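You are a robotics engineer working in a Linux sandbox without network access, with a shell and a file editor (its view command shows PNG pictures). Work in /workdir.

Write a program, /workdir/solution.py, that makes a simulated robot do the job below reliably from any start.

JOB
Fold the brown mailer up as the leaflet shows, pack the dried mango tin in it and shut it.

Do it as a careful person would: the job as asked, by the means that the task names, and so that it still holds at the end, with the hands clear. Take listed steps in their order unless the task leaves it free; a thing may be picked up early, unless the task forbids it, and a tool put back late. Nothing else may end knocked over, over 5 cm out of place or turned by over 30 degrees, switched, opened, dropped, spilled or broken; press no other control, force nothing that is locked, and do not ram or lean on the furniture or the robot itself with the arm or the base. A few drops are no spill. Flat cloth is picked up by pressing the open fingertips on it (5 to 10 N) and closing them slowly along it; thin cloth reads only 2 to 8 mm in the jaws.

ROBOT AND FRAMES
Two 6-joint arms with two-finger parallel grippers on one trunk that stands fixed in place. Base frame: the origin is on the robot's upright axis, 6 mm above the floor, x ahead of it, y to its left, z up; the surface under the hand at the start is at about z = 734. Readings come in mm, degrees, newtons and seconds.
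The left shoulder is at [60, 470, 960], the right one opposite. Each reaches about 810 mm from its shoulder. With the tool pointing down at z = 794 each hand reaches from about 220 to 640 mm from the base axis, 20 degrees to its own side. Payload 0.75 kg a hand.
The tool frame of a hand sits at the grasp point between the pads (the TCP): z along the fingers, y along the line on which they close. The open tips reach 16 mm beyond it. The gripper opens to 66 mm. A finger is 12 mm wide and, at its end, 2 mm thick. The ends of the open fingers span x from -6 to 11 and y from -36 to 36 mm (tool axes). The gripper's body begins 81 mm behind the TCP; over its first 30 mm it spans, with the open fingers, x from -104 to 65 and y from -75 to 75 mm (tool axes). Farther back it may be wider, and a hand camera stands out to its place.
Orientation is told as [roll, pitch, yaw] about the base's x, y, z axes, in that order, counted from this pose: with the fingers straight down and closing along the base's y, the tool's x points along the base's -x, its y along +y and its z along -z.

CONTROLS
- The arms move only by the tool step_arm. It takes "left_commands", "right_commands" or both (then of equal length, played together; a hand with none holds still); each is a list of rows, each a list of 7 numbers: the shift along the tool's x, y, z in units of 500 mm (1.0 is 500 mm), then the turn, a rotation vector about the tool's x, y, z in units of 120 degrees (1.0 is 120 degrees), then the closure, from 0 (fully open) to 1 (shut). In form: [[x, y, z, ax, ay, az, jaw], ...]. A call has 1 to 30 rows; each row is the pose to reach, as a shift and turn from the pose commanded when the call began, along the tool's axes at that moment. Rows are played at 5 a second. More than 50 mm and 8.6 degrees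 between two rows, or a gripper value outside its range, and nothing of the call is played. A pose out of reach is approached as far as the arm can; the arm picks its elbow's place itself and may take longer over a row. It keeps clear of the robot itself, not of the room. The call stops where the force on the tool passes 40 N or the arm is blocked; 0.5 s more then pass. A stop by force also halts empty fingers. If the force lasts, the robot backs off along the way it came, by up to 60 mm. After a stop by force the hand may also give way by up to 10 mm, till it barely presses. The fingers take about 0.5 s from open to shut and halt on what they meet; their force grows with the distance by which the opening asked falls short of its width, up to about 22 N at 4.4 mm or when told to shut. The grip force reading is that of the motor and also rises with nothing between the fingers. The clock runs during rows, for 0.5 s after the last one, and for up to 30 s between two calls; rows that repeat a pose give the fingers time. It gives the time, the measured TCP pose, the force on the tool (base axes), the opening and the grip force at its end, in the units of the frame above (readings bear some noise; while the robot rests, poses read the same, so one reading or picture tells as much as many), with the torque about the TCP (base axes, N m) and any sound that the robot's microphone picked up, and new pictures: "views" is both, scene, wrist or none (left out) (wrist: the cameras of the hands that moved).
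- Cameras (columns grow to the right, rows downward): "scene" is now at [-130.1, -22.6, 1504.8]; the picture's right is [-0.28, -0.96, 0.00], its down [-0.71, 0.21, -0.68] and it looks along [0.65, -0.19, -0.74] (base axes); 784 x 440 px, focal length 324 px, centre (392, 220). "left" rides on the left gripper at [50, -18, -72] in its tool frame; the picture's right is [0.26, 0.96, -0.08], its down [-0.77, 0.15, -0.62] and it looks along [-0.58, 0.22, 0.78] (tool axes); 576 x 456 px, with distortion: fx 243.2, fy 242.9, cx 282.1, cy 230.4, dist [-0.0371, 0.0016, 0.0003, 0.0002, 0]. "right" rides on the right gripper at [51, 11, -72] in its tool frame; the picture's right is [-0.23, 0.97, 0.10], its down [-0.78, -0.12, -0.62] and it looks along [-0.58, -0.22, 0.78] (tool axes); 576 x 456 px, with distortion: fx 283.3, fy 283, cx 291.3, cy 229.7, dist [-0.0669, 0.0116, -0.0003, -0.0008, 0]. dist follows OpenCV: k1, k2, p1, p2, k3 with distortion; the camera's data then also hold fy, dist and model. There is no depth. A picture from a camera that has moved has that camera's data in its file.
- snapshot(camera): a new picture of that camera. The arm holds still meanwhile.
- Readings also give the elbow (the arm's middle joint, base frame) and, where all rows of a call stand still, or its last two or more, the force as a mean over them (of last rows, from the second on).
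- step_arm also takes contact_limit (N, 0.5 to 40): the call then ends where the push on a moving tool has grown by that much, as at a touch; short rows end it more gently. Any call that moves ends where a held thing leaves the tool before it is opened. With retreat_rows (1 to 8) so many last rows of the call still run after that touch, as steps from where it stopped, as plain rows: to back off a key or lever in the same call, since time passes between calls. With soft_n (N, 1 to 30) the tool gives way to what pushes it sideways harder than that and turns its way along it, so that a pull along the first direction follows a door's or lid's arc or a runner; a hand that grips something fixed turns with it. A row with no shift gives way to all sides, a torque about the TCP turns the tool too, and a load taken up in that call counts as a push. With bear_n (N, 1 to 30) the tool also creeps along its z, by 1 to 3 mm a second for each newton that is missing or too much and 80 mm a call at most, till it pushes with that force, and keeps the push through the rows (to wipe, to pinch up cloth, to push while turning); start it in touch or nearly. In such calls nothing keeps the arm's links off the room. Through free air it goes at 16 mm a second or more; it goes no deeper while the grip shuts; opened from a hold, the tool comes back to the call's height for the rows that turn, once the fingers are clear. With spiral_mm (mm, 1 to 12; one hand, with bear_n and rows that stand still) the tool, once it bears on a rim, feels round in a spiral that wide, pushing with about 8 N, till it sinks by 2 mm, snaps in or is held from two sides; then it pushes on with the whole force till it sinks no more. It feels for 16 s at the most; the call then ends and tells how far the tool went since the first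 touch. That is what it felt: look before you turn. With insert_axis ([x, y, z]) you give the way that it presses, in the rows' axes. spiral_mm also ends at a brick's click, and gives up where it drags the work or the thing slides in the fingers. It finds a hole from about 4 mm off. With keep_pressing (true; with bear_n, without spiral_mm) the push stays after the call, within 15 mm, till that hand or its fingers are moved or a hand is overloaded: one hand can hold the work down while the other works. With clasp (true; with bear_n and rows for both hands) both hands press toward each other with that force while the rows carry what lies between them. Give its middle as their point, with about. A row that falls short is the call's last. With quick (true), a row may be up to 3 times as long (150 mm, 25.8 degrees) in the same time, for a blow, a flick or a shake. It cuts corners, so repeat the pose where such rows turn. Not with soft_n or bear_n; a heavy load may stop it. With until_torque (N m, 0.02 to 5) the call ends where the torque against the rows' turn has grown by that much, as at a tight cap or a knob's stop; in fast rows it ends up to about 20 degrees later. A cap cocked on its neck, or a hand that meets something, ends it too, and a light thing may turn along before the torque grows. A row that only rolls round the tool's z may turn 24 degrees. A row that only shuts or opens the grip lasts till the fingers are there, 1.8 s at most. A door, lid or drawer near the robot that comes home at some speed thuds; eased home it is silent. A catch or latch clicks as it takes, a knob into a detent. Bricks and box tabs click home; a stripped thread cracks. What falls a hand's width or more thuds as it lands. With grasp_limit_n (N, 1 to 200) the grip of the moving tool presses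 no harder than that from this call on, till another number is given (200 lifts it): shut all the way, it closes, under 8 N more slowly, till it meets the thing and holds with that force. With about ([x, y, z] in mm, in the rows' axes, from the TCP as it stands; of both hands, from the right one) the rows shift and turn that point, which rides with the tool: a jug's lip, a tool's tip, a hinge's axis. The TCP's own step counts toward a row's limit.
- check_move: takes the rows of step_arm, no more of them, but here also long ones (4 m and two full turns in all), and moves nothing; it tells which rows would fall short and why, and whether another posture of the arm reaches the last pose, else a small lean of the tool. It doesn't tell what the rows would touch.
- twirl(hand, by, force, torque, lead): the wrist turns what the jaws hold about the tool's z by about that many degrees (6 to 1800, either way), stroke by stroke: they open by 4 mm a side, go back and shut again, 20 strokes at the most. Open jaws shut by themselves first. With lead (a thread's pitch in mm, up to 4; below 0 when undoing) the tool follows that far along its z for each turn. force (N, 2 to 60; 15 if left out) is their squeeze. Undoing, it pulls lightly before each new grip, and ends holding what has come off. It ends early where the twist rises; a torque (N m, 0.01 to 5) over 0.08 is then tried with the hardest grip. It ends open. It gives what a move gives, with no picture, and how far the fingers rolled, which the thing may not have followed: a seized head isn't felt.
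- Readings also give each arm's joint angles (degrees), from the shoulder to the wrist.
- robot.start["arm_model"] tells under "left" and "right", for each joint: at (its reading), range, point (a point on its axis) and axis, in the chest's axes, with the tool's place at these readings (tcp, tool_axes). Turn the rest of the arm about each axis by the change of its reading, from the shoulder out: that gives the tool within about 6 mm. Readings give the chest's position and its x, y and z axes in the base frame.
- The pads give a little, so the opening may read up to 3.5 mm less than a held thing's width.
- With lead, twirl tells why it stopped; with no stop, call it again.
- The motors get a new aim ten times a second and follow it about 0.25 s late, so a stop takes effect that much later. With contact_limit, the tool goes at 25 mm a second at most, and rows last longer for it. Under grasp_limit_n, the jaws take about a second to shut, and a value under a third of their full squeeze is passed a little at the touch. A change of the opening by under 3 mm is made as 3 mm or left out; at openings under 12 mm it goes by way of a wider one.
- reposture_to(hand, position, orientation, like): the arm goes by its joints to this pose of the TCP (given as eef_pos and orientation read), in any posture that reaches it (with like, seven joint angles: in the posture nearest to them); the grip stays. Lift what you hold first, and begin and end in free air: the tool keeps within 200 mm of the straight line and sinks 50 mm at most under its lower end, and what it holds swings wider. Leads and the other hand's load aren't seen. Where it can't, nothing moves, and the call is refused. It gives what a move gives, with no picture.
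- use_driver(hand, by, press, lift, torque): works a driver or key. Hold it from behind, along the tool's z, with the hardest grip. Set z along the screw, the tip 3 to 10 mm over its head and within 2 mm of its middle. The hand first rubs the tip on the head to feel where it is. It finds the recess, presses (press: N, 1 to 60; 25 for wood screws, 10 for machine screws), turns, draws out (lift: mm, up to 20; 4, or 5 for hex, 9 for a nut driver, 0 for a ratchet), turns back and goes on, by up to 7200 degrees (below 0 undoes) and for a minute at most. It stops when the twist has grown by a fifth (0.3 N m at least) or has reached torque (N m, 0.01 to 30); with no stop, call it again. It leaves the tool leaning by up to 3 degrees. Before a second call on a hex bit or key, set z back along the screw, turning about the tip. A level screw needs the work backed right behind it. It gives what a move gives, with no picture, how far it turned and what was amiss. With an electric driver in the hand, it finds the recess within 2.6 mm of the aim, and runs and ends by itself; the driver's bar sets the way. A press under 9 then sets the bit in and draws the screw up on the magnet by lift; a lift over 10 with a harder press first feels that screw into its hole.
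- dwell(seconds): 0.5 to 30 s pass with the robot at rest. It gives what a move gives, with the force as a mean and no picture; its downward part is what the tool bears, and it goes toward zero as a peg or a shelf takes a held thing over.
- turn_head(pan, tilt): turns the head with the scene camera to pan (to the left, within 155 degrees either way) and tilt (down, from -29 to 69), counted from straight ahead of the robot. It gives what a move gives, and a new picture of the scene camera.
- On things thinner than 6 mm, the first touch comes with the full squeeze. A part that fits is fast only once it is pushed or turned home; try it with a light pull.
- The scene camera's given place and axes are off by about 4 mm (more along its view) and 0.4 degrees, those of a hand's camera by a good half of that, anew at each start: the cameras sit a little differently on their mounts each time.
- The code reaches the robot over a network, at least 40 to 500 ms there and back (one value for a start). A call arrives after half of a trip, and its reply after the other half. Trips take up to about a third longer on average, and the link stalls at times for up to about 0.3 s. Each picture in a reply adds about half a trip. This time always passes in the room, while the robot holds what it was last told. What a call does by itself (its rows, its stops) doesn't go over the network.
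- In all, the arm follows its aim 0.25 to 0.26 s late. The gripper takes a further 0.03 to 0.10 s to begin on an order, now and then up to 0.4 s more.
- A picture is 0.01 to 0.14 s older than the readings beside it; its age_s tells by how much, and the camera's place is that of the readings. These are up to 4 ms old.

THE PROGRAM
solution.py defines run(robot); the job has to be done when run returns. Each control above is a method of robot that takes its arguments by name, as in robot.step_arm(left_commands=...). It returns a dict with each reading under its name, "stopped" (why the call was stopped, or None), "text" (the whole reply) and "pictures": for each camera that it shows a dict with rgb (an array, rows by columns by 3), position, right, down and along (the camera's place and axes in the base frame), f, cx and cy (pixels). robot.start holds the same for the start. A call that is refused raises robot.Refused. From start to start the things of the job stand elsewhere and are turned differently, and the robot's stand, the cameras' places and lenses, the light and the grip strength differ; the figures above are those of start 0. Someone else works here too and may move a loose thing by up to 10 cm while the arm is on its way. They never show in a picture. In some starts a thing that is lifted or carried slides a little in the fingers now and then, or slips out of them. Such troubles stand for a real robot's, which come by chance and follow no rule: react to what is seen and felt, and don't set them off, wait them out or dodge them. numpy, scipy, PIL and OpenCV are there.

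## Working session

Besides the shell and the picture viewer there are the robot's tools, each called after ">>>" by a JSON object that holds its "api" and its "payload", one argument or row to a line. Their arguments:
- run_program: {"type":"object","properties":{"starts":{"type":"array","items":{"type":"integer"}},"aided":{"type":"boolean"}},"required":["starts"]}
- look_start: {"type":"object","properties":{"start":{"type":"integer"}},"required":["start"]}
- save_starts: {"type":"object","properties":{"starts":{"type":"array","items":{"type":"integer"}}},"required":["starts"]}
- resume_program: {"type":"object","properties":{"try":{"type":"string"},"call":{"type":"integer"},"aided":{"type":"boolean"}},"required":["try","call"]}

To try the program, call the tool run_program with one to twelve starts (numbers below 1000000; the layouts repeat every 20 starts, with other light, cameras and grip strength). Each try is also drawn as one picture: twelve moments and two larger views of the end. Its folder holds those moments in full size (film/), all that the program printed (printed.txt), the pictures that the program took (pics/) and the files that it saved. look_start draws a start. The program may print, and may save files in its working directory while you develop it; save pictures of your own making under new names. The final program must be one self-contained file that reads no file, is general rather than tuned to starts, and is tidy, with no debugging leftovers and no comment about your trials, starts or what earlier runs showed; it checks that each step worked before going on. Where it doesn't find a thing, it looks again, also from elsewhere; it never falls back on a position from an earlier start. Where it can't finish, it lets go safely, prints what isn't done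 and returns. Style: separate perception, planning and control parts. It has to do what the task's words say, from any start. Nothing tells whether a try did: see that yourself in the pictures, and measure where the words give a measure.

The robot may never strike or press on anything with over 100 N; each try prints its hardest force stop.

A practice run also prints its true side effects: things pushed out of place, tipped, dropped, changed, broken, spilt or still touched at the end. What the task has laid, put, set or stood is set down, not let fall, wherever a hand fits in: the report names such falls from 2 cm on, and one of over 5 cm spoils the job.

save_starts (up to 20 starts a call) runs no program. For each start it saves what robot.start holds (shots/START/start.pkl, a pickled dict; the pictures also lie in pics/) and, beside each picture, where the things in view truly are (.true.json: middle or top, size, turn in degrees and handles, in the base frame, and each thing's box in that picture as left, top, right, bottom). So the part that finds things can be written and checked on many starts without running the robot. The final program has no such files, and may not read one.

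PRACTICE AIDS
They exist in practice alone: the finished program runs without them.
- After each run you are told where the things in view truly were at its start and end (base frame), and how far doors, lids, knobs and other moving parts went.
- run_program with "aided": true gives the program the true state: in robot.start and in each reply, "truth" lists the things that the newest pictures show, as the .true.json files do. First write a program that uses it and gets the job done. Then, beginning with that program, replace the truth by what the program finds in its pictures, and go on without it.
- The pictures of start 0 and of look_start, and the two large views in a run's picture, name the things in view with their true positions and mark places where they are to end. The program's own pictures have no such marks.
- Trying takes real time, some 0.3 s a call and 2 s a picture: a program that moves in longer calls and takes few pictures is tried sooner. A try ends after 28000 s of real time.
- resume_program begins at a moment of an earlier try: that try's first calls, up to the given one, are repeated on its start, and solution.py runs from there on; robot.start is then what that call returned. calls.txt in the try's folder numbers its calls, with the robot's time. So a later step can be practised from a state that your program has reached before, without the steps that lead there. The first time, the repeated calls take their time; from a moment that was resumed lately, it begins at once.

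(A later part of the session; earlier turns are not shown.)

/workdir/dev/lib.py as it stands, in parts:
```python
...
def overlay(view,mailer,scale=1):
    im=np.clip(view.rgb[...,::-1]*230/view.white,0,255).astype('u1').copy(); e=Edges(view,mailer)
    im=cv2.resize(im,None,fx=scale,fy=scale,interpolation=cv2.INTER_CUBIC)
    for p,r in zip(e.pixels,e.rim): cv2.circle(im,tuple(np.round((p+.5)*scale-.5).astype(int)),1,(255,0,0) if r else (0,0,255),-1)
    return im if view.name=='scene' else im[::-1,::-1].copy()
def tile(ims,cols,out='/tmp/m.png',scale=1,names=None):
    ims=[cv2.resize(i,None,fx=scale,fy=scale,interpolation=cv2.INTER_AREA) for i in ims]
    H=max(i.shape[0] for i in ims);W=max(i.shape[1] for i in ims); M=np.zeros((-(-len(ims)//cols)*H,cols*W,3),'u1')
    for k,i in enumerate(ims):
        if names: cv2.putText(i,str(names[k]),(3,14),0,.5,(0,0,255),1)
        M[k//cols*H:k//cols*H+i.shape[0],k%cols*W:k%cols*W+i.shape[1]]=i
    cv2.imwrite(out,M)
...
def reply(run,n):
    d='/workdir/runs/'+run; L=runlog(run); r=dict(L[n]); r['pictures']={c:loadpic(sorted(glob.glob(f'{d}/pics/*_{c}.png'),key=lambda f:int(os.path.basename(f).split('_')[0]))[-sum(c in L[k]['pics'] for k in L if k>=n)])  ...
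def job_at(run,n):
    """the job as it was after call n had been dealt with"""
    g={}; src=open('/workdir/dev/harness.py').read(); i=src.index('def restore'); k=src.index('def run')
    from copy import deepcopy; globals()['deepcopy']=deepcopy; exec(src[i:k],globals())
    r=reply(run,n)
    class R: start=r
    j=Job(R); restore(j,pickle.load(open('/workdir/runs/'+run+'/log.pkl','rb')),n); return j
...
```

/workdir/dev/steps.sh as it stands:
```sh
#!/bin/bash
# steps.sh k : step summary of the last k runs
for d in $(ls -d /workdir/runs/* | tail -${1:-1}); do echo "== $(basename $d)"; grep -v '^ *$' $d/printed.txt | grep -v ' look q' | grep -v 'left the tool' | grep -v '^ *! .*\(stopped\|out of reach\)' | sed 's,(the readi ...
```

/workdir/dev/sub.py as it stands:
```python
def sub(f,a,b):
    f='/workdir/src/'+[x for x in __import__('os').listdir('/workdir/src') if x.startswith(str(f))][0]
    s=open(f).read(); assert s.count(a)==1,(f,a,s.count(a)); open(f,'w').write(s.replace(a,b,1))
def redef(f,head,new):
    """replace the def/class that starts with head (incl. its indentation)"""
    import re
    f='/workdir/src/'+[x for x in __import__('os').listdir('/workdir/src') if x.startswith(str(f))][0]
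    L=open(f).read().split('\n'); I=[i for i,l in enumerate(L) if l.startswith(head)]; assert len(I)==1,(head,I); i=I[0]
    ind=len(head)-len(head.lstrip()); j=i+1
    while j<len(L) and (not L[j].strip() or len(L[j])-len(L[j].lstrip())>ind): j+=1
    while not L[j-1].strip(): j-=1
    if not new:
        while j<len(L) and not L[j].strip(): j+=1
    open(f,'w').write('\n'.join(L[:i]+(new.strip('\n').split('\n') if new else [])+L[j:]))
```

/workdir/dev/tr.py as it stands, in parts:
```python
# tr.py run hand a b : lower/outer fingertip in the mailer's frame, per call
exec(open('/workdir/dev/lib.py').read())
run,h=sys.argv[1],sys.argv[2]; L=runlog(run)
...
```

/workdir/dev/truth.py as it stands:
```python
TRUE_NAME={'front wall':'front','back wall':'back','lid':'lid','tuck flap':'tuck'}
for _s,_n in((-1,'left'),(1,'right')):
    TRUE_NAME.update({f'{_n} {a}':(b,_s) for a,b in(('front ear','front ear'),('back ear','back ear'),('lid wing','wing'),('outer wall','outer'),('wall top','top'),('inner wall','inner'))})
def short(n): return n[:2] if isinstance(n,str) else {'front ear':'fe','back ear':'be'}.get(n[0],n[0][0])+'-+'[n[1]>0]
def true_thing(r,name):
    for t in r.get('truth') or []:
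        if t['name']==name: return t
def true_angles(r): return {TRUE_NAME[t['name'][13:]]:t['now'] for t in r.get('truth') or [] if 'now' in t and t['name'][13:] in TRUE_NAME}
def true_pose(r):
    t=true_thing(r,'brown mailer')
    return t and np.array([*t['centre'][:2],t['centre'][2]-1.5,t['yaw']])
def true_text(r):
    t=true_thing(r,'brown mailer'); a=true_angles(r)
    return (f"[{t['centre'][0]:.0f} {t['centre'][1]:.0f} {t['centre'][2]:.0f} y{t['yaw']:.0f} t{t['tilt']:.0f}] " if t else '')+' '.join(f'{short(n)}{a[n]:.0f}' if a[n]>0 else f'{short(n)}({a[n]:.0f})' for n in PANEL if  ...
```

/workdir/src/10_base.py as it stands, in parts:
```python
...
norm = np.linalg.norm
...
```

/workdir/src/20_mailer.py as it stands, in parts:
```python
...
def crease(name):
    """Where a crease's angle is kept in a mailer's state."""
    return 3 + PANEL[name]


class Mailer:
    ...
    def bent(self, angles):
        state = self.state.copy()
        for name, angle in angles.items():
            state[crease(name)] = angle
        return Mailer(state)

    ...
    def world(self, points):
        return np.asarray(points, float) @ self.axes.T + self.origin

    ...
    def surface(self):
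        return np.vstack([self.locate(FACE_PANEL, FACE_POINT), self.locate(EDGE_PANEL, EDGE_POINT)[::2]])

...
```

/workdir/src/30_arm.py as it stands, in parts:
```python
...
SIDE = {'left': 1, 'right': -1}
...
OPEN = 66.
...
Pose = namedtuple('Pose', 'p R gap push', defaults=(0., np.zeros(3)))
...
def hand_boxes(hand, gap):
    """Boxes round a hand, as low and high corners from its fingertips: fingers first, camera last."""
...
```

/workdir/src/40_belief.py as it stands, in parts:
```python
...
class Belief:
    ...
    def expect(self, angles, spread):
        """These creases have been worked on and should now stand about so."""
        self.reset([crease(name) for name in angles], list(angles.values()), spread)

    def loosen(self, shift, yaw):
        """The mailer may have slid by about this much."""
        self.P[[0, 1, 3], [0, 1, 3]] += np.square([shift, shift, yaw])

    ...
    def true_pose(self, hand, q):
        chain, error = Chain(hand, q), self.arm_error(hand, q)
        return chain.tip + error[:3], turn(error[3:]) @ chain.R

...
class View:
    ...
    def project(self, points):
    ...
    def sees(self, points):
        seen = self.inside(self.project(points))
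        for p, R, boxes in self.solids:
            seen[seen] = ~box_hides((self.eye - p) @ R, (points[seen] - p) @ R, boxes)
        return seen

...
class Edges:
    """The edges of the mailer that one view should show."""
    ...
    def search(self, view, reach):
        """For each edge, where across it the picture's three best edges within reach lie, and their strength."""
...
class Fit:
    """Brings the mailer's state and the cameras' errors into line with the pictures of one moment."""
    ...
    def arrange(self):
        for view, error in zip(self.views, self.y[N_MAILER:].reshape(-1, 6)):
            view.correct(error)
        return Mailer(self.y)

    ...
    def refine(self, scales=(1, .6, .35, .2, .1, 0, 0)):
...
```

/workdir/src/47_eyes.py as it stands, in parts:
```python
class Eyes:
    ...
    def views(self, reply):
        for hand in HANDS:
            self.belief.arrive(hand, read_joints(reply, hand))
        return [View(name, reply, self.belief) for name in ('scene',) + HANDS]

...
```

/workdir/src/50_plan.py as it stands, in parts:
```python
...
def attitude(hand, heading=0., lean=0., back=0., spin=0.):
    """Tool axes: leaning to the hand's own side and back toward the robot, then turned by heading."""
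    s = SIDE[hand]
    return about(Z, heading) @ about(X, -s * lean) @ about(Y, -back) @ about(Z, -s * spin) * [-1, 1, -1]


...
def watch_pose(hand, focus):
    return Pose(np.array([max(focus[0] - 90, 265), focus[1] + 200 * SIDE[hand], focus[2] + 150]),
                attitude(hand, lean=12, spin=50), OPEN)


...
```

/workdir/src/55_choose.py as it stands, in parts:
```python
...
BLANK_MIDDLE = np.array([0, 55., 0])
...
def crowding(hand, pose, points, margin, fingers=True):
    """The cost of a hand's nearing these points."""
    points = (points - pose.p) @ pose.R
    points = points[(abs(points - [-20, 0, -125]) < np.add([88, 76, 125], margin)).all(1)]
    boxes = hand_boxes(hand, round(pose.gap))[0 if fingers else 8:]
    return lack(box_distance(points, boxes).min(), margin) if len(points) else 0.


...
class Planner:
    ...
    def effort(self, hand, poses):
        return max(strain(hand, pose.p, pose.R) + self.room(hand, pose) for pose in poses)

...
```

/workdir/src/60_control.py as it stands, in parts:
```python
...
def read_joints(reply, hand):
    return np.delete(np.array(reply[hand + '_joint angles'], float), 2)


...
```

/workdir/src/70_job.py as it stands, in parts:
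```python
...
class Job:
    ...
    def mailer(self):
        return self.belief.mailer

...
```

>>> {"api": "run_program", "payload": {
  "starts": [1,2,3,4],
  "aided": true
}}

```text
start 1: the program ran to its end; ended at 287 s after 97 calls; force stops 0; side effects: none; picture: runs/070_start1/film.png
truly, at the start (base frame, mm): brown mailer middle [432.0, 305.0, 738.0], turned 150.0 degrees; dried mango tin middle [296.0, -53.0, 754.0], turned -97.0 degrees; brown mailer inside top [430.0, 302.0, 740.0], turned 150.0 degrees; brown mailer right front ear middle [375.0, 432.0, 738.0], turned to -0.0 degrees (shut 90.0, open 0.0); brown mailer right wall top middle [304.0, 378.0, 738.0], turned to -0.0 degrees (shut 90.0, open 0.0); brown mailer right inner wall middle [278.0, 393.0, 738.0], turned to -0.0 degrees (shut 90.0, open 0.0); brown mailer right outer wall middle [330.0, 363.0, 738.0], turned to -0.0 degrees (shut 90.0, open 0.0); brown mailer front wall middle [473.0, 377.0, 738.0], turned to 0.0 degrees (shut 90.0, open 0.0); brown mailer right back ear middle [294.0, 290.0, 738.0], turned to 0.0 degrees (shut 90.0, open 0.0); brown mailer tuck flap middle [312.0, 95.0, 738.0], turned to -0.0 degrees (shut 90.0, open 0.0); brown mailer back wall middle [391.0, 233.0, 738.0], turned to -0.0 degrees (shut 90.0, open 0.0); brown mailer lid middle [351.0, 162.0, 738.0], turned to -0.0 degrees (shut 90.0, open 0.0); brown mailer left lid wing middle [436.0, 112.0, 738.0], turned to 0.0 degrees (shut 90.0, open 0.0); brown mailer right lid wing middle [264.0, 210.0, 738.0], turned to 0.0 degrees (shut 90.0, open 0.0); brown mailer left front ear middle [570.0, 321.0, 738.0], turned to -0.0 degrees (shut 90.0, open 0.0); brown mailer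 left outer wall middle [534.0, 247.0, 738.0], turned to -0.0 degrees (shut 90.0, open 0.0)
truly, at the end (base frame, mm): brown mailer middle [381.0, 102.0, 793.0], turned 179.0 degrees; dried mango tin middle [501.0, -275.0, 754.0], turned -164.0 degrees; brown mailer inside top [381.0, 99.0, 790.0], turned 179.0 degrees; brown mailer right front ear middle [270.0, 110.0, 863.0], turned to -10.9 degrees (shut 90.0, open 0.0); brown mailer front wall middle [381.0, 104.0, 860.0], turned to 77.6 degrees (shut 90.0, open 0.0); brown mailer right outer wall middle [264.0, 105.0, 793.0], turned to 0.3 degrees (shut 90.0, open 0.0); brown mailer right wall top middle [234.0, 105.0, 793.0], turned to 0.0 degrees (shut 90.0, open 0.0); brown mailer right inner wall middle [205.0, 106.0, 793.0], turned to -0.0 degrees (shut 90.0, open 0.0); brown mailer tuck flap middle [376.0, -99.0, 754.0], turned to 49.4 degrees (shut 90.0, open 0.0); brown mailer right lid wing middle [279.0, -27.0, 743.0], turned to 0.1 degrees (shut 90.0, open 0.0); brown mailer right back ear middle [268.0, 56.0, 743.0], turned to -4.4 degrees (shut 90.0, open 0.0); brown mailer left front ear middle [493.0, 105.0, 863.0], turned to -10.9 degrees (shut 90.0, open 0.0); brown mailer lid middle [378.0, -28.0, 743.0], turned to -12.8 degrees (shut 90.0, open 0.0); brown mailer back wall middle [380.0, 53.0, 745.0], turned to 73.4 degrees (shut 90.0, open 0.0); brown mailer left outer wall middle [499.0, 99.0, 793.0], turned to 0.1 degrees (shut 90.0, open 0.0); brown mailer left wall top middle [529.0, 98.0, 793.0], turned to 0.0 degrees (shut 90.0, open 0.0)
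truly, parts that move: brown mailer right front ear turns from 90 (shut) to 0 (open) degrees: -0 at the start, -27.5 to 0.1 on the way, -10.9 at the end; brown mailer right wall top turns from 90 (shut) to 0 (open) degrees: -0 at the start, -0 to -0 on the way, 0 at the end; brown mailer right inner wall turns from 90 (shut) to 0 (open) degrees: -0 at the start, -0 to -0 on the way, -0 at the end; brown mailer right outer wall turns from 90 (shut) to 0 (open) degrees: -0 at the start, -0 to 0.5 on the way, 0.3 at the end; brown mailer front wall turns from 90 (shut) to 0 (open) degrees: 0 at the start, 0 to 148.4 on the way, 77.6 at the end; brown mailer right back ear turns from 90 (shut) to 0 (open) degrees: 0 at the start, -25.6 to 0.1 on the way, -4.4 at the end; brown mailer tuck flap turns from 90 (shut) to 0 (open) degrees: -0 at the start, -0 to 125.4 on the way, 49.4 at the end; brown mailer back wall turns from 90 (shut) to 0 (open) degrees: -0 at the start, -0 to 147.8 on the way, 73.4 at the end

start 2: the program ran to its end; ended at 323 s after 126 calls; force stops 0; side effects: none; picture: runs/070_start2/film.png
truly, at the start (base frame, mm): brown mailer middle [327.0, 132.0, 751.0], turned -92.0 degrees; dried mango tin middle [304.0, -140.0, 766.0], turned 36.0 degrees; brown mailer inside top [331.0, 131.0, 752.0], turned -92.0 degrees; brown mailer right inner wall middle [320.0, -45.0, 751.0], turned to 0.0 degrees (shut 90.0, open 0.0); brown mailer right wall top middle [321.0, -16.0, 751.0], turned to 0.0 degrees (shut 90.0, open 0.0); brown mailer right outer wall middle [322.0, 14.0, 751.0], turned to -0.0 degrees (shut 90.0, open 0.0); brown mailer right back ear middle [404.0, 16.0, 751.0], turned to 0.0 degrees (shut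 90.0, open 0.0); brown mailer right front ear middle [241.0, 22.0, 751.0], turned to -0.0 degrees (shut 90.0, open 0.0); brown mailer right lid wing middle [489.0, 27.0, 751.0], turned to 0.0 degrees (shut 90.0, open 0.0); brown mailer left outer wall middle [331.0, 249.0, 751.0], turned to -0.0 degrees (shut 90.0, open 0.0); brown mailer left back ear middle [412.0, 241.0, 751.0], turned to 0.0 degrees (shut 90.0, open 0.0); brown mailer left wall top middle [332.0, 279.0, 751.0], turned to 0.0 degrees (shut 90.0, open 0.0); brown mailer left inner wall middle [333.0, 308.0, 751.0], turned to 0.0 degrees (shut 90.0, open 0.0); brown mailer back wall middle [410.0, 129.0, 751.0], turned to -0.0 degrees (shut 90.0, open 0.0); brown mailer left front ear middle [249.0, 247.0, 751.0], turned to -0.0 degrees (shut 90.0, open 0.0); brown mailer front wall middle [244.0, 135.0, 751.0], turned to 0.0 degrees (shut 90.0, open 0.0)
truly, at the end (base frame, mm): brown mailer middle [378.0, 0.0, 751.0], turned -92.0 degrees; dried mango tin middle [550.0, -245.0, 766.0], turned 13.0 degrees; brown mailer inside top [382.0, -1.0, 752.0], turned -92.0 degrees; brown mailer left front ear middle [315.0, 114.0, 774.0], turned to -13.9 degrees (shut 90.0, open 0.0); brown mailer right front ear middle [336.0, -83.0, 781.0], turned to 97.3 degrees (shut 90.0, open 0.0); brown mailer right inner wall middle [371.0, -177.0, 751.0], turned to -0.0 degrees (shut 90.0, open 0.0); brown mailer right wall top middle [372.0, -148.0, 751.0], turned to 0.0 degrees (shut 90.0, open 0.0); brown mailer left inner wall middle [386.0, 176.0, 752.0], turned to -0.0 degrees (shut 90.0, open 0.0); brown mailer left wall top middle [384.0, 147.0, 751.0], turned to 0.2 degrees (shut 90.0, open 0.0);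 brown mailer right outer wall middle [373.0, -118.0, 751.0], turned to 0.2 degrees (shut 90.0, open 0.0); brown mailer right lid wing middle [464.0, -103.0, 854.0], turned to 0.2 degrees (shut 90.0, open 0.0); brown mailer left outer wall middle [383.0, 117.0, 751.0], turned to 0.3 degrees (shut 90.0, open 0.0); brown mailer left lid wing middle [472.0, 94.0, 854.0], turned to 0.1 degrees (shut 90.0, open 0.0); brown mailer right back ear middle [438.0, -115.0, 775.0], turned to -7.1 degrees (shut 90.0, open 0.0); brown mailer left back ear middle [447.0, 109.0, 775.0], turned to -7.1 degrees (shut 90.0, open 0.0); brown mailer front wall middle [316.0, 2.0, 777.0], turned to 76.6 degrees (shut 90.0, open 0.0)
truly, parts that move: brown mailer right inner wall turns from 90 (shut) to 0 (open) degrees: 0 at the start, 0 to 0 on the way, -0 at the end; brown mailer right wall top turns from 90 (shut) to 0 (open) degrees: 0 at the start, 0 to 0 on the way, 0 at the end; brown mailer right outer wall turns from 90 (shut) to 0 (open) degrees: -0 at the start, -0 to 0.5 on the way, 0.2 at the end; brown mailer right back ear turns from 90 (shut) to 0 (open) degrees: 0 at the start, -22.3 to 0.1 on the way, -7.1 at the end; brown mailer right front ear turns from 90 (shut) to 0 (open) degrees: -0 at the start, -34.2 to 172 on the way, 97.3 at the end; brown mailer right lid wing turns from 90 (shut) to 0 (open) degrees: 0 at the start, 0 to 0.2 on the way, 0.2 at the end; brown mailer left outer wall turns from 90 (shut) to 0 (open) degrees: -0 at the start, -0 to 0.3 on the way, 0.3 at the end; brown mailer left back ear turns from 90 (shut) to 0 (open) degrees: 0 at the start, -22.3 to 0.1 on the way, -7.1 at the end

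start 3: the program ran to its end; ended at 410 s after 132 calls; force stops 0; side effects: none; picture: runs/070_start3/film.png
truly, at the start (base frame, mm): brown mailer middle [368.0, 124.0, 740.0], turned 42.0 degrees; dried mango tin middle [508.0, -125.0, 756.0], turned -83.0 degrees; brown mailer inside top [365.0, 127.0, 742.0], turned 42.0 degrees; brown mailer left front ear middle [338.0, -11.0, 740.0], turned to -0.0 degrees (shut 90.0, open 0.0); brown mailer left inner wall middle [236.0, 7.0, 740.0], turned to 0.0 degrees (shut 90.0, open 0.0); brown mailer left wall top middle [258.0, 27.0, 740.0], turned to 0.0 degrees (shut 90.0, open 0.0); brown mailer left outer wall middle [280.0, 46.0, 740.0], turned to -0.0 degrees (shut 90.0, open 0.0); brown mailer right back ear middle [398.0, 260.0, 740.0], turned to 0.0 degrees (shut 90.0, open 0.0); brown mailer front wall middle [423.0, 62.0, 740.0], turned to 0.0 degrees (shut 90.0, open 0.0); brown mailer right lid wing middle [332.0, 314.0, 740.0], turned to 0.0 degrees (shut 90.0, open 0.0); brown mailer right wall top middle [478.0, 222.0, 740.0], turned to 0.0 degrees (shut 90.0, open 0.0); brown mailer right outer wall middle [456.0, 202.0, 740.0], turned to -0.0 degrees (shut 90.0, open 0.0); brown mailer right inner wall middle [500.0, 241.0, 740.0], turned to 0.0 degrees (shut 90.0, open 0.0); brown mailer back wall middle [313.0, 187.0, 740.0], turned to -0.0 degrees (shut 90.0, open 0.0); brown mailer lid middle [259.0, 247.0, 740.0], turned to -0.0 degrees (shut 90.0, open 0.0); brown mailer left back ear middle [230.0, 111.0, 740.0], turned to 0.0 degrees (shut 90.0, open 0.0)
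truly, at the end (base frame, mm): brown mailer middle [378.0, 4.0, 740.0], turned -87.0 degrees; dried mango tin middle [573.0, -271.0, 756.0], turned -128.0 degrees; brown mailer inside top [382.0, 4.0, 742.0], turned -87.0 degrees; brown mailer right front ear middle [345.0, -85.0, 770.0], turned to 89.8 degrees (shut 90.0, open 0.0); brown mailer left inner wall middle [370.0, 180.0, 741.0], turned to -0.0 degrees (shut 90.0, open 0.0); brown mailer left front ear middle [337.0, 85.0, 769.0], turned to 98.8 degrees (shut 90.0, open 0.0); brown mailer left wall top middle [371.0, 151.0, 740.0], turned to 0.0 degrees (shut 90.0, open 0.0); brown mailer right inner wall middle [386.0, -173.0, 741.0], turned to -0.0 degrees (shut 90.0, open 0.0); brown mailer right wall top middle [384.0, -144.0, 741.0], turned to 0.0 degrees (shut 90.0, open 0.0); brown mailer left outer wall middle [373.0, 121.0, 740.0], turned to 0.2 degrees (shut 90.0, open 0.0); brown mailer right outer wall middle [383.0, -114.0, 740.0], turned to 0.3 degrees (shut 90.0, open 0.0); brown mailer left lid wing middle [477.0, 107.0, 838.0], turned to 0.1 degrees (shut 90.0, open 0.0); brown mailer right back ear middle [423.0, -83.0, 772.0], turned to 86.5 degrees (shut 90.0, open 0.0); brown mailer left back ear middle [440.0, 118.0, 763.0], turned to -5.2 degrees (shut 90.0, open 0.0); brown mailer right lid wing middle [486.0, -91.0, 838.0], turned to 0.1 degrees (shut 90.0, open 0.0); brown mailer front wall middle [317.0, 1.0, 766.0], turned to 79.7 degrees (shut 90.0, open 0.0)
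truly, parts that move: brown mailer left front ear turns from 90 (shut) to 0 (open) degrees: -0 at the start, -34.1 to 172 on the way, 98.8 at the end; brown mailer left inner wall turns from 90 (shut) to 0 (open) degrees: 0 at the start, 0 to 0 on the way, -0 at the end; brown mailer left wall top turns from 90 (shut) to 0 (open) degrees: 0 at the start, 0 to 0 on the way, 0 at the end; brown mailer left outer wall turns from 90 (shut) to 0 (open) degrees: -0 at the start, -0 to 0.3 on the way, 0.2 at the end; brown mailer right back ear turns from 90 (shut) to 0 (open) degrees: 0 at the start, -18.1 to 166.6 on the way, 86.5 at the end; brown mailer front wall turns from 90 (shut) to 0 (open) degrees: 0 at the start, 0 to 150.8 on the way, 79.7 at the end; brown mailer right lid wing turns from 90 (shut) to 0 (open) degrees: 0 at the start, 0 to 0.1 on the way, 0.1 at the end; brown mailer right wall top turns from 90 (shut) to 0 (open) degrees: 0 at the start, 0 to 0 on the way, 0 at the end

start 4: the program ran to its end; ended at 209 s after 84 calls; force stops 0; side effects: none; picture: runs/070_start4/film.png
truly, at the start (base frame, mm): brown mailer middle [394.0, -13.0, 743.0], turned -46.0 degrees; dried mango tin middle [306.0, -250.0, 759.0], turned 32.0 degrees; brown mailer inside top [396.0, -11.0, 745.0], turned -46.0 degrees; brown mailer left outer wall middle [311.0, 71.0, 743.0], turned to -0.0 degrees (shut 90.0, open 0.0); brown mailer left wall top middle [291.0, 92.0, 743.0], turned to 0.0 degrees (shut 90.0, open 0.0); brown mailer left front ear middle [257.0, 10.0, 743.0], turned to -0.0 degrees (shut 90.0, open 0.0); brown mailer left back ear middle [374.0, 124.0, 743.0], turned to 0.0 degrees (shut 90.0, open 0.0); brown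 mailer left inner wall middle [270.0, 113.0, 743.0], turned to 0.0 degrees (shut 90.0, open 0.0); brown mailer front wall middle [334.0, -71.0, 743.0], turned to 0.0 degrees (shut 90.0, open 0.0); brown mailer back wall middle [453.0, 45.0, 743.0], turned to -0.0 degrees (shut 90.0, open 0.0); brown mailer left lid wing middle [443.0, 173.0, 743.0], turned to 0.0 degrees (shut 90.0, open 0.0); brown mailer lid middle [511.0, 102.0, 743.0], turned to -0.0 degrees (shut 90.0, open 0.0); brown mailer right outer wall middle [476.0, -97.0, 743.0], turned to -0.0 degrees (shut 90.0, open 0.0); brown mailer right front ear middle [414.0, -151.0, 743.0], turned to -0.0 degrees (shut 90.0, open 0.0); brown mailer right back ear middle [530.0, -36.0, 743.0], turned to 0.0 degrees (shut 90.0, open 0.0); brown mailer right wall top middle [497.0, -119.0, 743.0], turned to 0.0 degrees (shut 90.0, open 0.0)
truly, at the end (base frame, mm): brown mailer middle [415.0, -89.0, 793.0], turned 0.0 degrees; dried mango tin middle [276.0, -373.0, 759.0], turned 10.0 degrees; brown mailer inside top [415.0, -85.0, 790.0], turned 0.0 degrees; brown mailer left front ear middle [303.0, -103.0, 861.0], turned to -10.9 degrees (shut 90.0, open 0.0); brown mailer front wall middle [415.0, -100.0, 859.0], turned to 79.0 degrees (shut 90.0, open 0.0); brown mailer left outer wall middle [297.0, -88.0, 793.0], turned to 0.1 degrees (shut 90.0, open 0.0); brown mailer tuck flap middle [416.0, 119.0, 760.0], turned to 51.2 degrees (shut 90.0, open 0.0); brown mailer left wall top middle [267.0, -87.0, 793.0], turned to 0.0 degrees (shut 90.0, open 0.0); brown mailer left inner wall middle [238.0, -87.0, 793.0], turned to 0.0 degrees (shut 90.0, open 0.0); brown mailer left lid wing middle [317.0,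 51.0, 747.0], turned to 0.1 degrees (shut 90.0, open 0.0); brown mailer lid middle [416.0, 49.0, 748.0], turned to -11.2 degrees (shut 90.0, open 0.0); brown mailer right front ear middle [526.0, -105.0, 861.0], turned to -10.9 degrees (shut 90.0, open 0.0); brown mailer left back ear middle [303.0, -32.0, 747.0], turned to -2.5 degrees (shut 90.0, open 0.0); brown mailer back wall middle [415.0, -32.0, 748.0], turned to 64.5 degrees (shut 90.0, open 0.0); brown mailer right outer wall middle [532.0, -89.0, 793.0], turned to 0.0 degrees (shut 90.0, open 0.0); brown mailer right lid wing middle [514.0, 50.0, 747.0], turned to 0.1 degrees (shut 90.0, open 0.0)
truly, parts that move: brown mailer left outer wall turns from 90 (shut) to 0 (open) degrees: -0 at the start, -0 to 0.2 on the way, 0.1 at the end; brown mailer left wall top turns from 90 (shut) to 0 (open) degrees: 0 at the start, 0 to 0 on the way, 0 at the end; brown mailer left front ear turns from 90 (shut) to 0 (open) degrees: -0 at the start, -28.5 to -0 on the way, -10.9 at the end; brown mailer left back ear turns from 90 (shut) to 0 (open) degrees: 0 at the start, -19.8 to 0.2 on the way, -2.5 at the end; brown mailer left inner wall turns from 90 (shut) to 0 (open) degrees: 0 at the start, 0 to 0 on the way, 0 at the end; brown mailer front wall turns from 90 (shut) to 0 (open) degrees: 0 at the start, 0 to 149.1 on the way, 79 at the end; brown mailer back wall turns from 90 (shut) to 0 (open) degrees: -0 at the start, -0 to 145.5 on the way, 64.5 at the end; brown mailer left lid wing turns from 90 (shut) to 0 (open) degrees: 0 at the start, 0 to 0.1 on the way, 0.1 at the end
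```

```bash
cd /workdir; dev/steps.sh 4 | cut -c1-330
```

```text
== 070_start1
#3 8s put tin aside => [432 305 738 y150 t0] 
#17 47s lay blank straight => [407 93 738 y161 t0] 
#26 70s lay blank straight => [377 70 738 y175 t0] 
#35 90s get lid off table => [378 85 738 y175 t0] ba8 
#54 141s crease tuck => [378 85 738 y175 t0] ba8 tu64 
#64 170s raise front and back walls => [380 89 738 y176 t0] fr87 ba78 li(-11) tu48 fe-(-10) be-(-3) fe+(-10) be+(-3) WRONG tu39 li17 ba59
#83 235s raise front and back walls => [385 87 738 y176 t0] fr88 ba83 li(-14) tu48 fe-(-11) be-(-10) fe+(-11) be+(-10) WRONG tu29 li31 ba53
#91 266s crease tuck#93 275s LOOK FAILED mailer is not where it should be | [382 60 785 y175 t51] fr88 ba74 li(-14) tu49 fe-(-11) be-(-6) fe+(-11) be+(-6) FAIL mailer is not where it should be.#97 287s LOOK FAILED mailer is not where it should be | [381 102 793 y179 t66] fr78 ba73 li(-13) tu49 fe-(-11) fe+(-11) be+(-4) File "sol
== 070_start2
#3 5s put tin aside => [327 132 751 y-92 t0] 
#15 35s lay blank straight => [415 65 751 y-170 t0] 
#23 53s lay blank straight => [416 66 751 y-177 t0] 
#31 68s get lid off table => [411 87 751 y-178 t0] ba5 li6 
#50 108s crease tuck => [414 86 751 y-179 t0] ba6 li6 tu67 
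#59 131s raise front and back walls => [415 86 751 y-180 t0] fr87 ba77 li(-11) tu50 fe-(-11) be-(-4) fe+(-11) be+(-4) WRONG tu32 li25 ba53
#78 187s raise front and back walls => [419 88 751 y-180 t0] fr88 ba82 li(-13) tu50 fe-(-14) be-(-7) fe+(-14) be+(-7) 
#86 212s turn tray to face robot => [374 6 751 y-93 t0] fr88 fe-(-14) be-(-7) fe+(-14) be+(-7) 
#93 234s fold right front ear in => [376 3 751 y-93 t0] fr80 fe-(-14) be-(-7) fe+89 be+(-7) WRONG fe+-2
#104 264s fold right front ear in => [377 1 751 y-92 t0] fr78 fe-(-14) be-(-7) fe+94 be+(-7) WRONG fe+-2
#115 293s fold right front ear in => [378 0 751 y-92 t0] fr77 fe-(-14) be-(-7) fe+97 be+(-7) WRONG fe+-1
END ['fold right front ear in', 'fold right back ear in', 'fold left front ear in', 'fold left back ear in', 'get left side off table', 'roll left side over and lock it', 'get right side off table', 'roll right side over and lock it', 'fold left wing', 'fold right wing', 'pack tin', 'shut lid']
== 070_start3
#3 6s put tin aside => [368 124 740 y42 t0] 
#15 42s lay blank straight => [408 -49 740 y4 t0] 
#23 64s get lid off table => [403 -70 740 y4 t0] ba7 
#42 115s crease tuck => [404 -70 740 y5 t0] ba8 tu64 
#51 142s raise front and back walls => [409 -73 740 y6 t0] fr88 ba78 li(-13) tu50 fe-(-15) be-(-5) fe+(-15) be+(-5) 
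#70 208s turn tray to face robot => [371 -2 740 y-87 t0] fr88 fe-(-15) be-(-5) fe+(-15) be+(-5) 
#77 234s fold right front ear in => [372 -3 740 y-87 t0] fr80 fe-(-15) be-(-5) fe+90 be+(-5) 
#88 269s fold right back ear in => [373 -4 740 y-87 t0] fr80 fe-(-15) be-(-5) fe+90 be+86 
#99 303s fold left front ear in => [374 -2 740 y-87 t0] fr81 fe-91 be-(-5) fe+90 be+86 WRONG fe--2
#110 339s fold left front ear in => [376 1 740 y-87 t0] fr80 fe-96 be-(-5) fe+90 be+86 WRONG fe--1
#121 374s fold left front ear in => [378 4 740 y-87 t0] fr80 fe-99 be-(-5) fe+90 be+86 WRONG fe--2
END ['fold left front ear in', 'fold left back ear in', 'get left side off table', 'roll left side over and lock it', 'get right side off table', 'roll right side over and lock it', 'fold left wing', 'fold right wing', 'pack tin', 'shut lid']
== 070_start4
#3 6s put tin aside => [394 -13 743 y-46 t0] 
#15 34s lay blank straight => [415 -57 744 y-12 t0] 
#23 50s lay blank straight => [413 -63 744 y-4 t0] 
#31 67s get lid off table => [409 -86 743 y-4 t0] ba6 li4 
#50 111s crease tuck => [410 -84 744 y-3 t0] ba6 li5 tu68 
#59 134s raise front and back walls => [412 -86 743 y-2 t0] fr88 ba78 li(-12) tu50 fe-(-11) be-(-6) fe+(-11) be+(-6) WRONG tu30 li28 be-8 ba52
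#78 192s crease tuck#80 199s LOOK FAILED mailer is not where it should be | [414 -63 779 y-2 t38] fr87 ba62 li(-12) tu51 fe-(-11) be-(-3) fe+(-11) be+(-3) FAIL mailer is not where it should be.#84 209s LOOK FAILED mailer is not where it should be | [415 -89 793 y0 t58] fr79 ba64 li(-11) tu51 fe-(-11) be-(-2) fe+(-11) File "solut
```

```bash
cd /workdir && python3 - <<'E'
exec(open('/workdir/dev/lib.py').read())
ims=[]
for run,n in (('070_start1',83),('070_start2',104),('070_start3',110)):
    r=reply(run,n); j=job_at(run,n)
    for v in j.eyes.views(r):
        im=overlay(v,j.mailer,2 if v.name=='scene' else 1)
        if v.name=='scene': c=(v.project(j.mailer.origin+60*Z)*2).astype(int); im=im[c[1]-228:c[1]+228,c[0]-288:c[0]+288]
        ims.append(im)
tile(ims,3,scale=.85)
E
```

```text
(no output)
```

View /tmp/m.png

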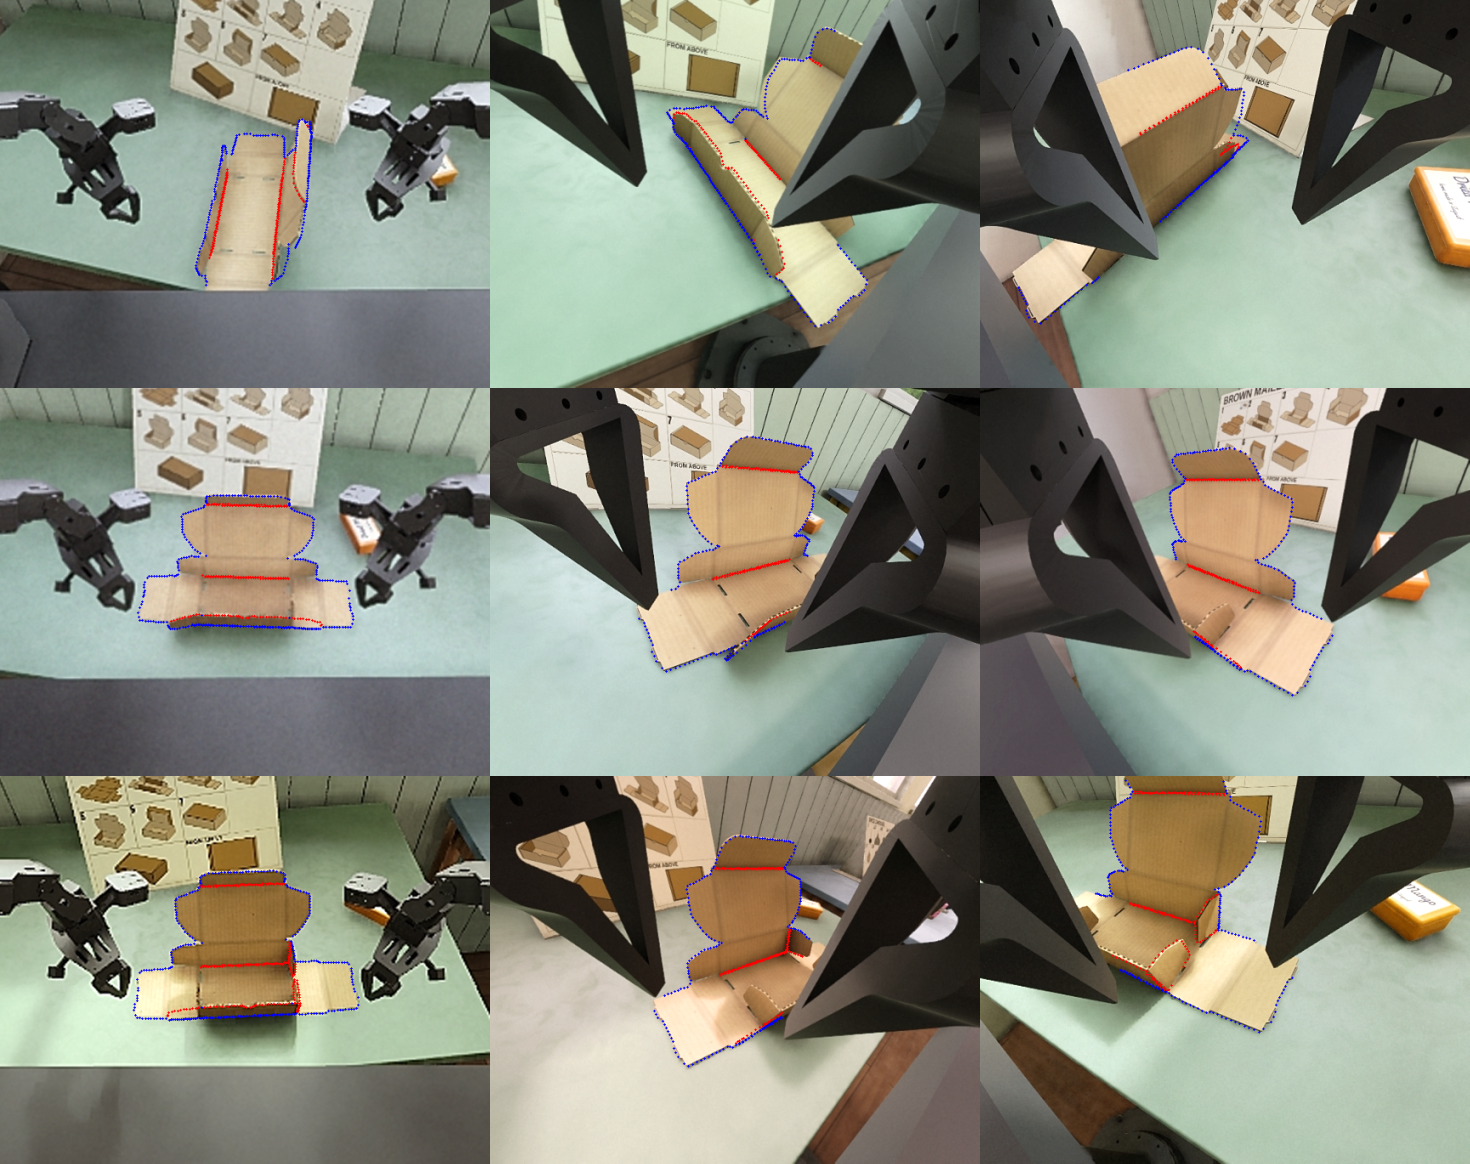

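```bash
cd /workdir && cat > dev/t13.py <<'E'
exec(open('/workdir/dev/lib.py').read())
cases=[]
for run,n in (('070_start3',70),('070_start3',77),('070_start3',42),('070_start1',54)):
    r=reply(run,n); j=job_at(run,n); vs=j.eyes.views(r); m=j.mailer
    cams={}
    for v in vs[1:]:
        p,R=j.belief.true_pose(v.name,read_joints(r,v.name)); cams[v.name]=(v,(v.eye-p)@R,R.T@v.axes)
    cases.append((j,m,cams))
res=[]
for dx,dy,dz,lean,back,spin in product((-40,-10),(170,200),(150,190),(15,25,35),(-20,-10,0,10),(50,70,90)):
    vis=[];eff=0;crowd=0
    for j,m,cams in cases:
        f=m.world(BLANK_MIDDLE*(m['back']<40))*[1,.7,1]; pts=m.surface()[::3]
        for h,(v,e,A) in cams.items():
            P=Pose(np.array([f[0]+dx,f[1]+dy*SIDE[h],f[2]+dz]),attitude(h,0,lean,back,spin),OPEN)
            v.eye=P.p+P.R@e; v.axes=P.R@A; v.solids=[(P.p,P.R,hand_boxes(h,66)[:8])]
            vis.append(v.sees(pts).mean()); eff=max(eff,j.plan.effort(h,[P])); crowd=max(crowd,crowding(h,P,pts,40))
    res.append((np.mean(vis)-eff/500,np.min(vis),dx,dy,dz,lean,back,spin,round(eff),round(crowd),np.round(vis,2),(v.eye-f).round()))
for x in sorted(res,key=lambda x:-x[0])[:10]: print(*x[2:])
print()
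for x in [x for x in sorted(res,key=lambda x:-x[0]) if x[4]==150 and x[2]==-10][:5]: print(*x[2:])
E
python3 dev/t13.py
```

```text
-40 200 190 35 0 70 0 0 [0.95 0.92 0.97 0.95 0.96 0.94 0.96 0.93] [ -78. -285.  242.]
-40 200 190 35 0 90 0 0 [0.96 1.   0.89 0.88 0.95 0.98 0.99 0.91] [ -62. -294.  236.]
-10 200 190 35 -10 70 0 0 [0.92 0.89 0.98 0.96 0.95 0.93 0.96 0.93] [ -32. -288.  247.]
-10 200 190 35 0 90 0 0 [0.93 0.98 0.92 0.92 0.93 0.96 0.98 0.89] [ -32. -294.  236.]
-10 200 190 35 -10 90 0 0 [0.95 0.99 0.88 0.86 0.94 0.98 0.99 0.9 ] [ -16. -295.  238.]
-40 200 190 35 -10 50 0 0 [0.97 0.86 0.99 0.99 0.98 0.86 0.88 0.96] [ -73. -276.  257.]
-10 200 190 35 -10 50 0 0 [0.97 0.86 0.97 1.   0.98 0.86 0.89 0.94] [ -43. -276.  257.]
-10 200 190 35 -20 50 0 0 [0.97 0.83 1.   0.98 0.98 0.86 0.88 0.96] [ -25. -279.  260.]
-40 200 190 35 0 50 0 0 [0.96 0.85 0.98 1.   0.97 0.87 0.88 0.93] [ -90. -272.  251.]
-10 200 190 35 0 70 0 0 [0.96 0.9  0.92 0.97 0.93 0.89 0.91 0.91] [ -48. -285.  242.]

-10 200 150 35 0 90 0 0 [0.84 0.97 0.94 0.92 0.87 0.98 0.97 0.85] [ -32. -294.  196.]
-10 200 150 35 -10 70 0 0 [0.85 0.81 0.99 0.98 0.94 0.9  0.89 0.91] [ -32. -288.  207.]
-10 200 150 35 -10 90 0 0 [0.84 0.97 0.89 0.85 0.87 0.99 0.99 0.85] [ -16. -295.  198.]
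-10 200 150 35 -20 50 0 0 [0.92 0.84 0.97 0.97 0.93 0.84 0.83 0.9 ] [ -25. -279.  220.]
-10 170 150 35 0 90 0 0 [0.88 0.97 0.89 0.87 0.87 0.94 0.94 0.83] [ -32. -264.  196.]
```

```bash
cd /workdir && python3 - <<'E'
exec(open('/workdir/dev/sub.py').read())
redef(50,"def watch_pose",'''def watch_pose(hand, focus):
    return Pose(np.array([max(focus[0] - 25, 290), focus[1] + 190 * SIDE[hand], focus[2] + 180]),
                attitude(hand, 0, 34, -3, 70), OPEN)
''')
E
cat > dev/t14.py <<'E'
exec(open('/workdir/dev/lib.py').read())
def truthfit(run,n):
    r=reply(run,n); j=job_at(run,n); j.belief.expect(true_angles(r),1.5); j.belief.loosen(2,1)
    f=Fit(j.belief,j.eyes.views(r)); f.refine(); return j,f
def curve(f,name,angles):
    m=f.arrange(); out=[]
    for a in angles:
        row=np.zeros(4)
        for v in f.views:
            e=Edges(v,m.bent({name:a})); s=e.search(v,1+norm(e.gain,axis=1))[1][:,0]
            row+=[s[e.rim].sum(),e.rim.sum(),s[~e.rim].sum(),(~e.rim).sum()]
        out.append(row)
    return np.array(out)
if __name__=='__main__':
  for run,n,name in (('070_start2',104,('front ear',1)),('070_start3',110,('front ear',-1)),('070_start3',77,('front ear',-1)),('070_start3',99,('back ear',1)),('070_start1',83,'back')):
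    j,f=truthfit(run,n); A=np.arange(-20,111,5.); t=time.time(); c=curve(f,name,np.r_[f.y[crease(name)],A]); 
    print(run,n,name,round(f.y[crease(name)]),f.quality,c[0].round(),round(time.time()-t,2)); c=c[1:]-c[0]
    print(' rim',(c[:,0]-.45*c[:,1]).round().astype(int)); print(' inn',(c[:,2]-.3*c[:,3]).round().astype(int))
E
python3 dev/t14.py
```

```text
070_start2 104 ('front ear', 1) 89 0.8427947598253275 [573. 681. 340. 533.] 0.67
 rim [-20 -18  -7   5   7   2   2   2   2   1   1   1   1   1   1   1   1   0   0   0   0   0   0   0   0   0   0]
 inn [-20 -22 -22 -28 -32 -34 -41 -45 -45 -44 -25 -26 -25 -25 -23 -22 -19 -14 -13  -8  -4  -2   0  -8 -16 -18 -21]
070_start3 110 ('front ear', -1) 91 0.8562783661119516 [545. 656. 399. 655.] 0.66
 rim [-21 -17  -8   4   6   2   2   2   1   2   1   1   1   1   1   1   1   0   0   0   0   0   0   0   0   0   0]
 inn [-24 -24 -24 -31 -42 -40 -44 -47 -47 -47 -32 -32 -31 -31 -30 -28 -26 -23 -21 -19  -6  -1  -2  -9 -16 -20 -23]
070_start3 77 ('front ear', -1) -14 0.847953216374269 [572. 679. 348. 490.] 0.69
 rim [-19  -1  -4 -11 -11 -12 -13 -13 -13 -13 -13 -13 -13 -13 -13 -13 -13 -13 -13 -13 -13 -13 -13 -13 -13 -13 -13]
 inn [ -3   1  -9 -17 -21 -18 -24 -24 -27 -30 -29 -29 -29 -28 -26 -25 -24 -24 -24 -23 -16  -7 -15 -18 -19 -22 -24]
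070_start3 99 ('back ear', 1) 87 0.8486646884272997 [553. 668. 381. 612.] 0.67
 rim [-47 -49 -48 -46 -45 -45 -44 -42 -41 -39 -38 -37 -35 -32 -31 -30 -16 -15 -12 -11  -6   0   1  -4 -14 -15 -15]
 inn [-22 -22 -22 -22 -14 -17 -25 -26 -27 -27 -18 -19 -24 -27 -25 -23 -22 -18 -15 -15  -8   1  -2 -15 -19 -24 -24]
070_start1 83 back 78 0.7793427230046949 [483. 634. 247. 346.] 0.63
 rim [-231 -224 -221 -218 -218 -217 -210 -207 -208 -207 -219 -221 -224 -228 -231 -169 -155 -150 -142 -127 -104 -149 -166 -178 -174 -175 -182]
 inn [-151 -151 -151 -148 -144 -141 -138 -137 -131 -132  -48  -54  -47  -38  -57  -35  -42  -56  -41  -50  -54  -48  -80 -124 -135 -132 -132]
```

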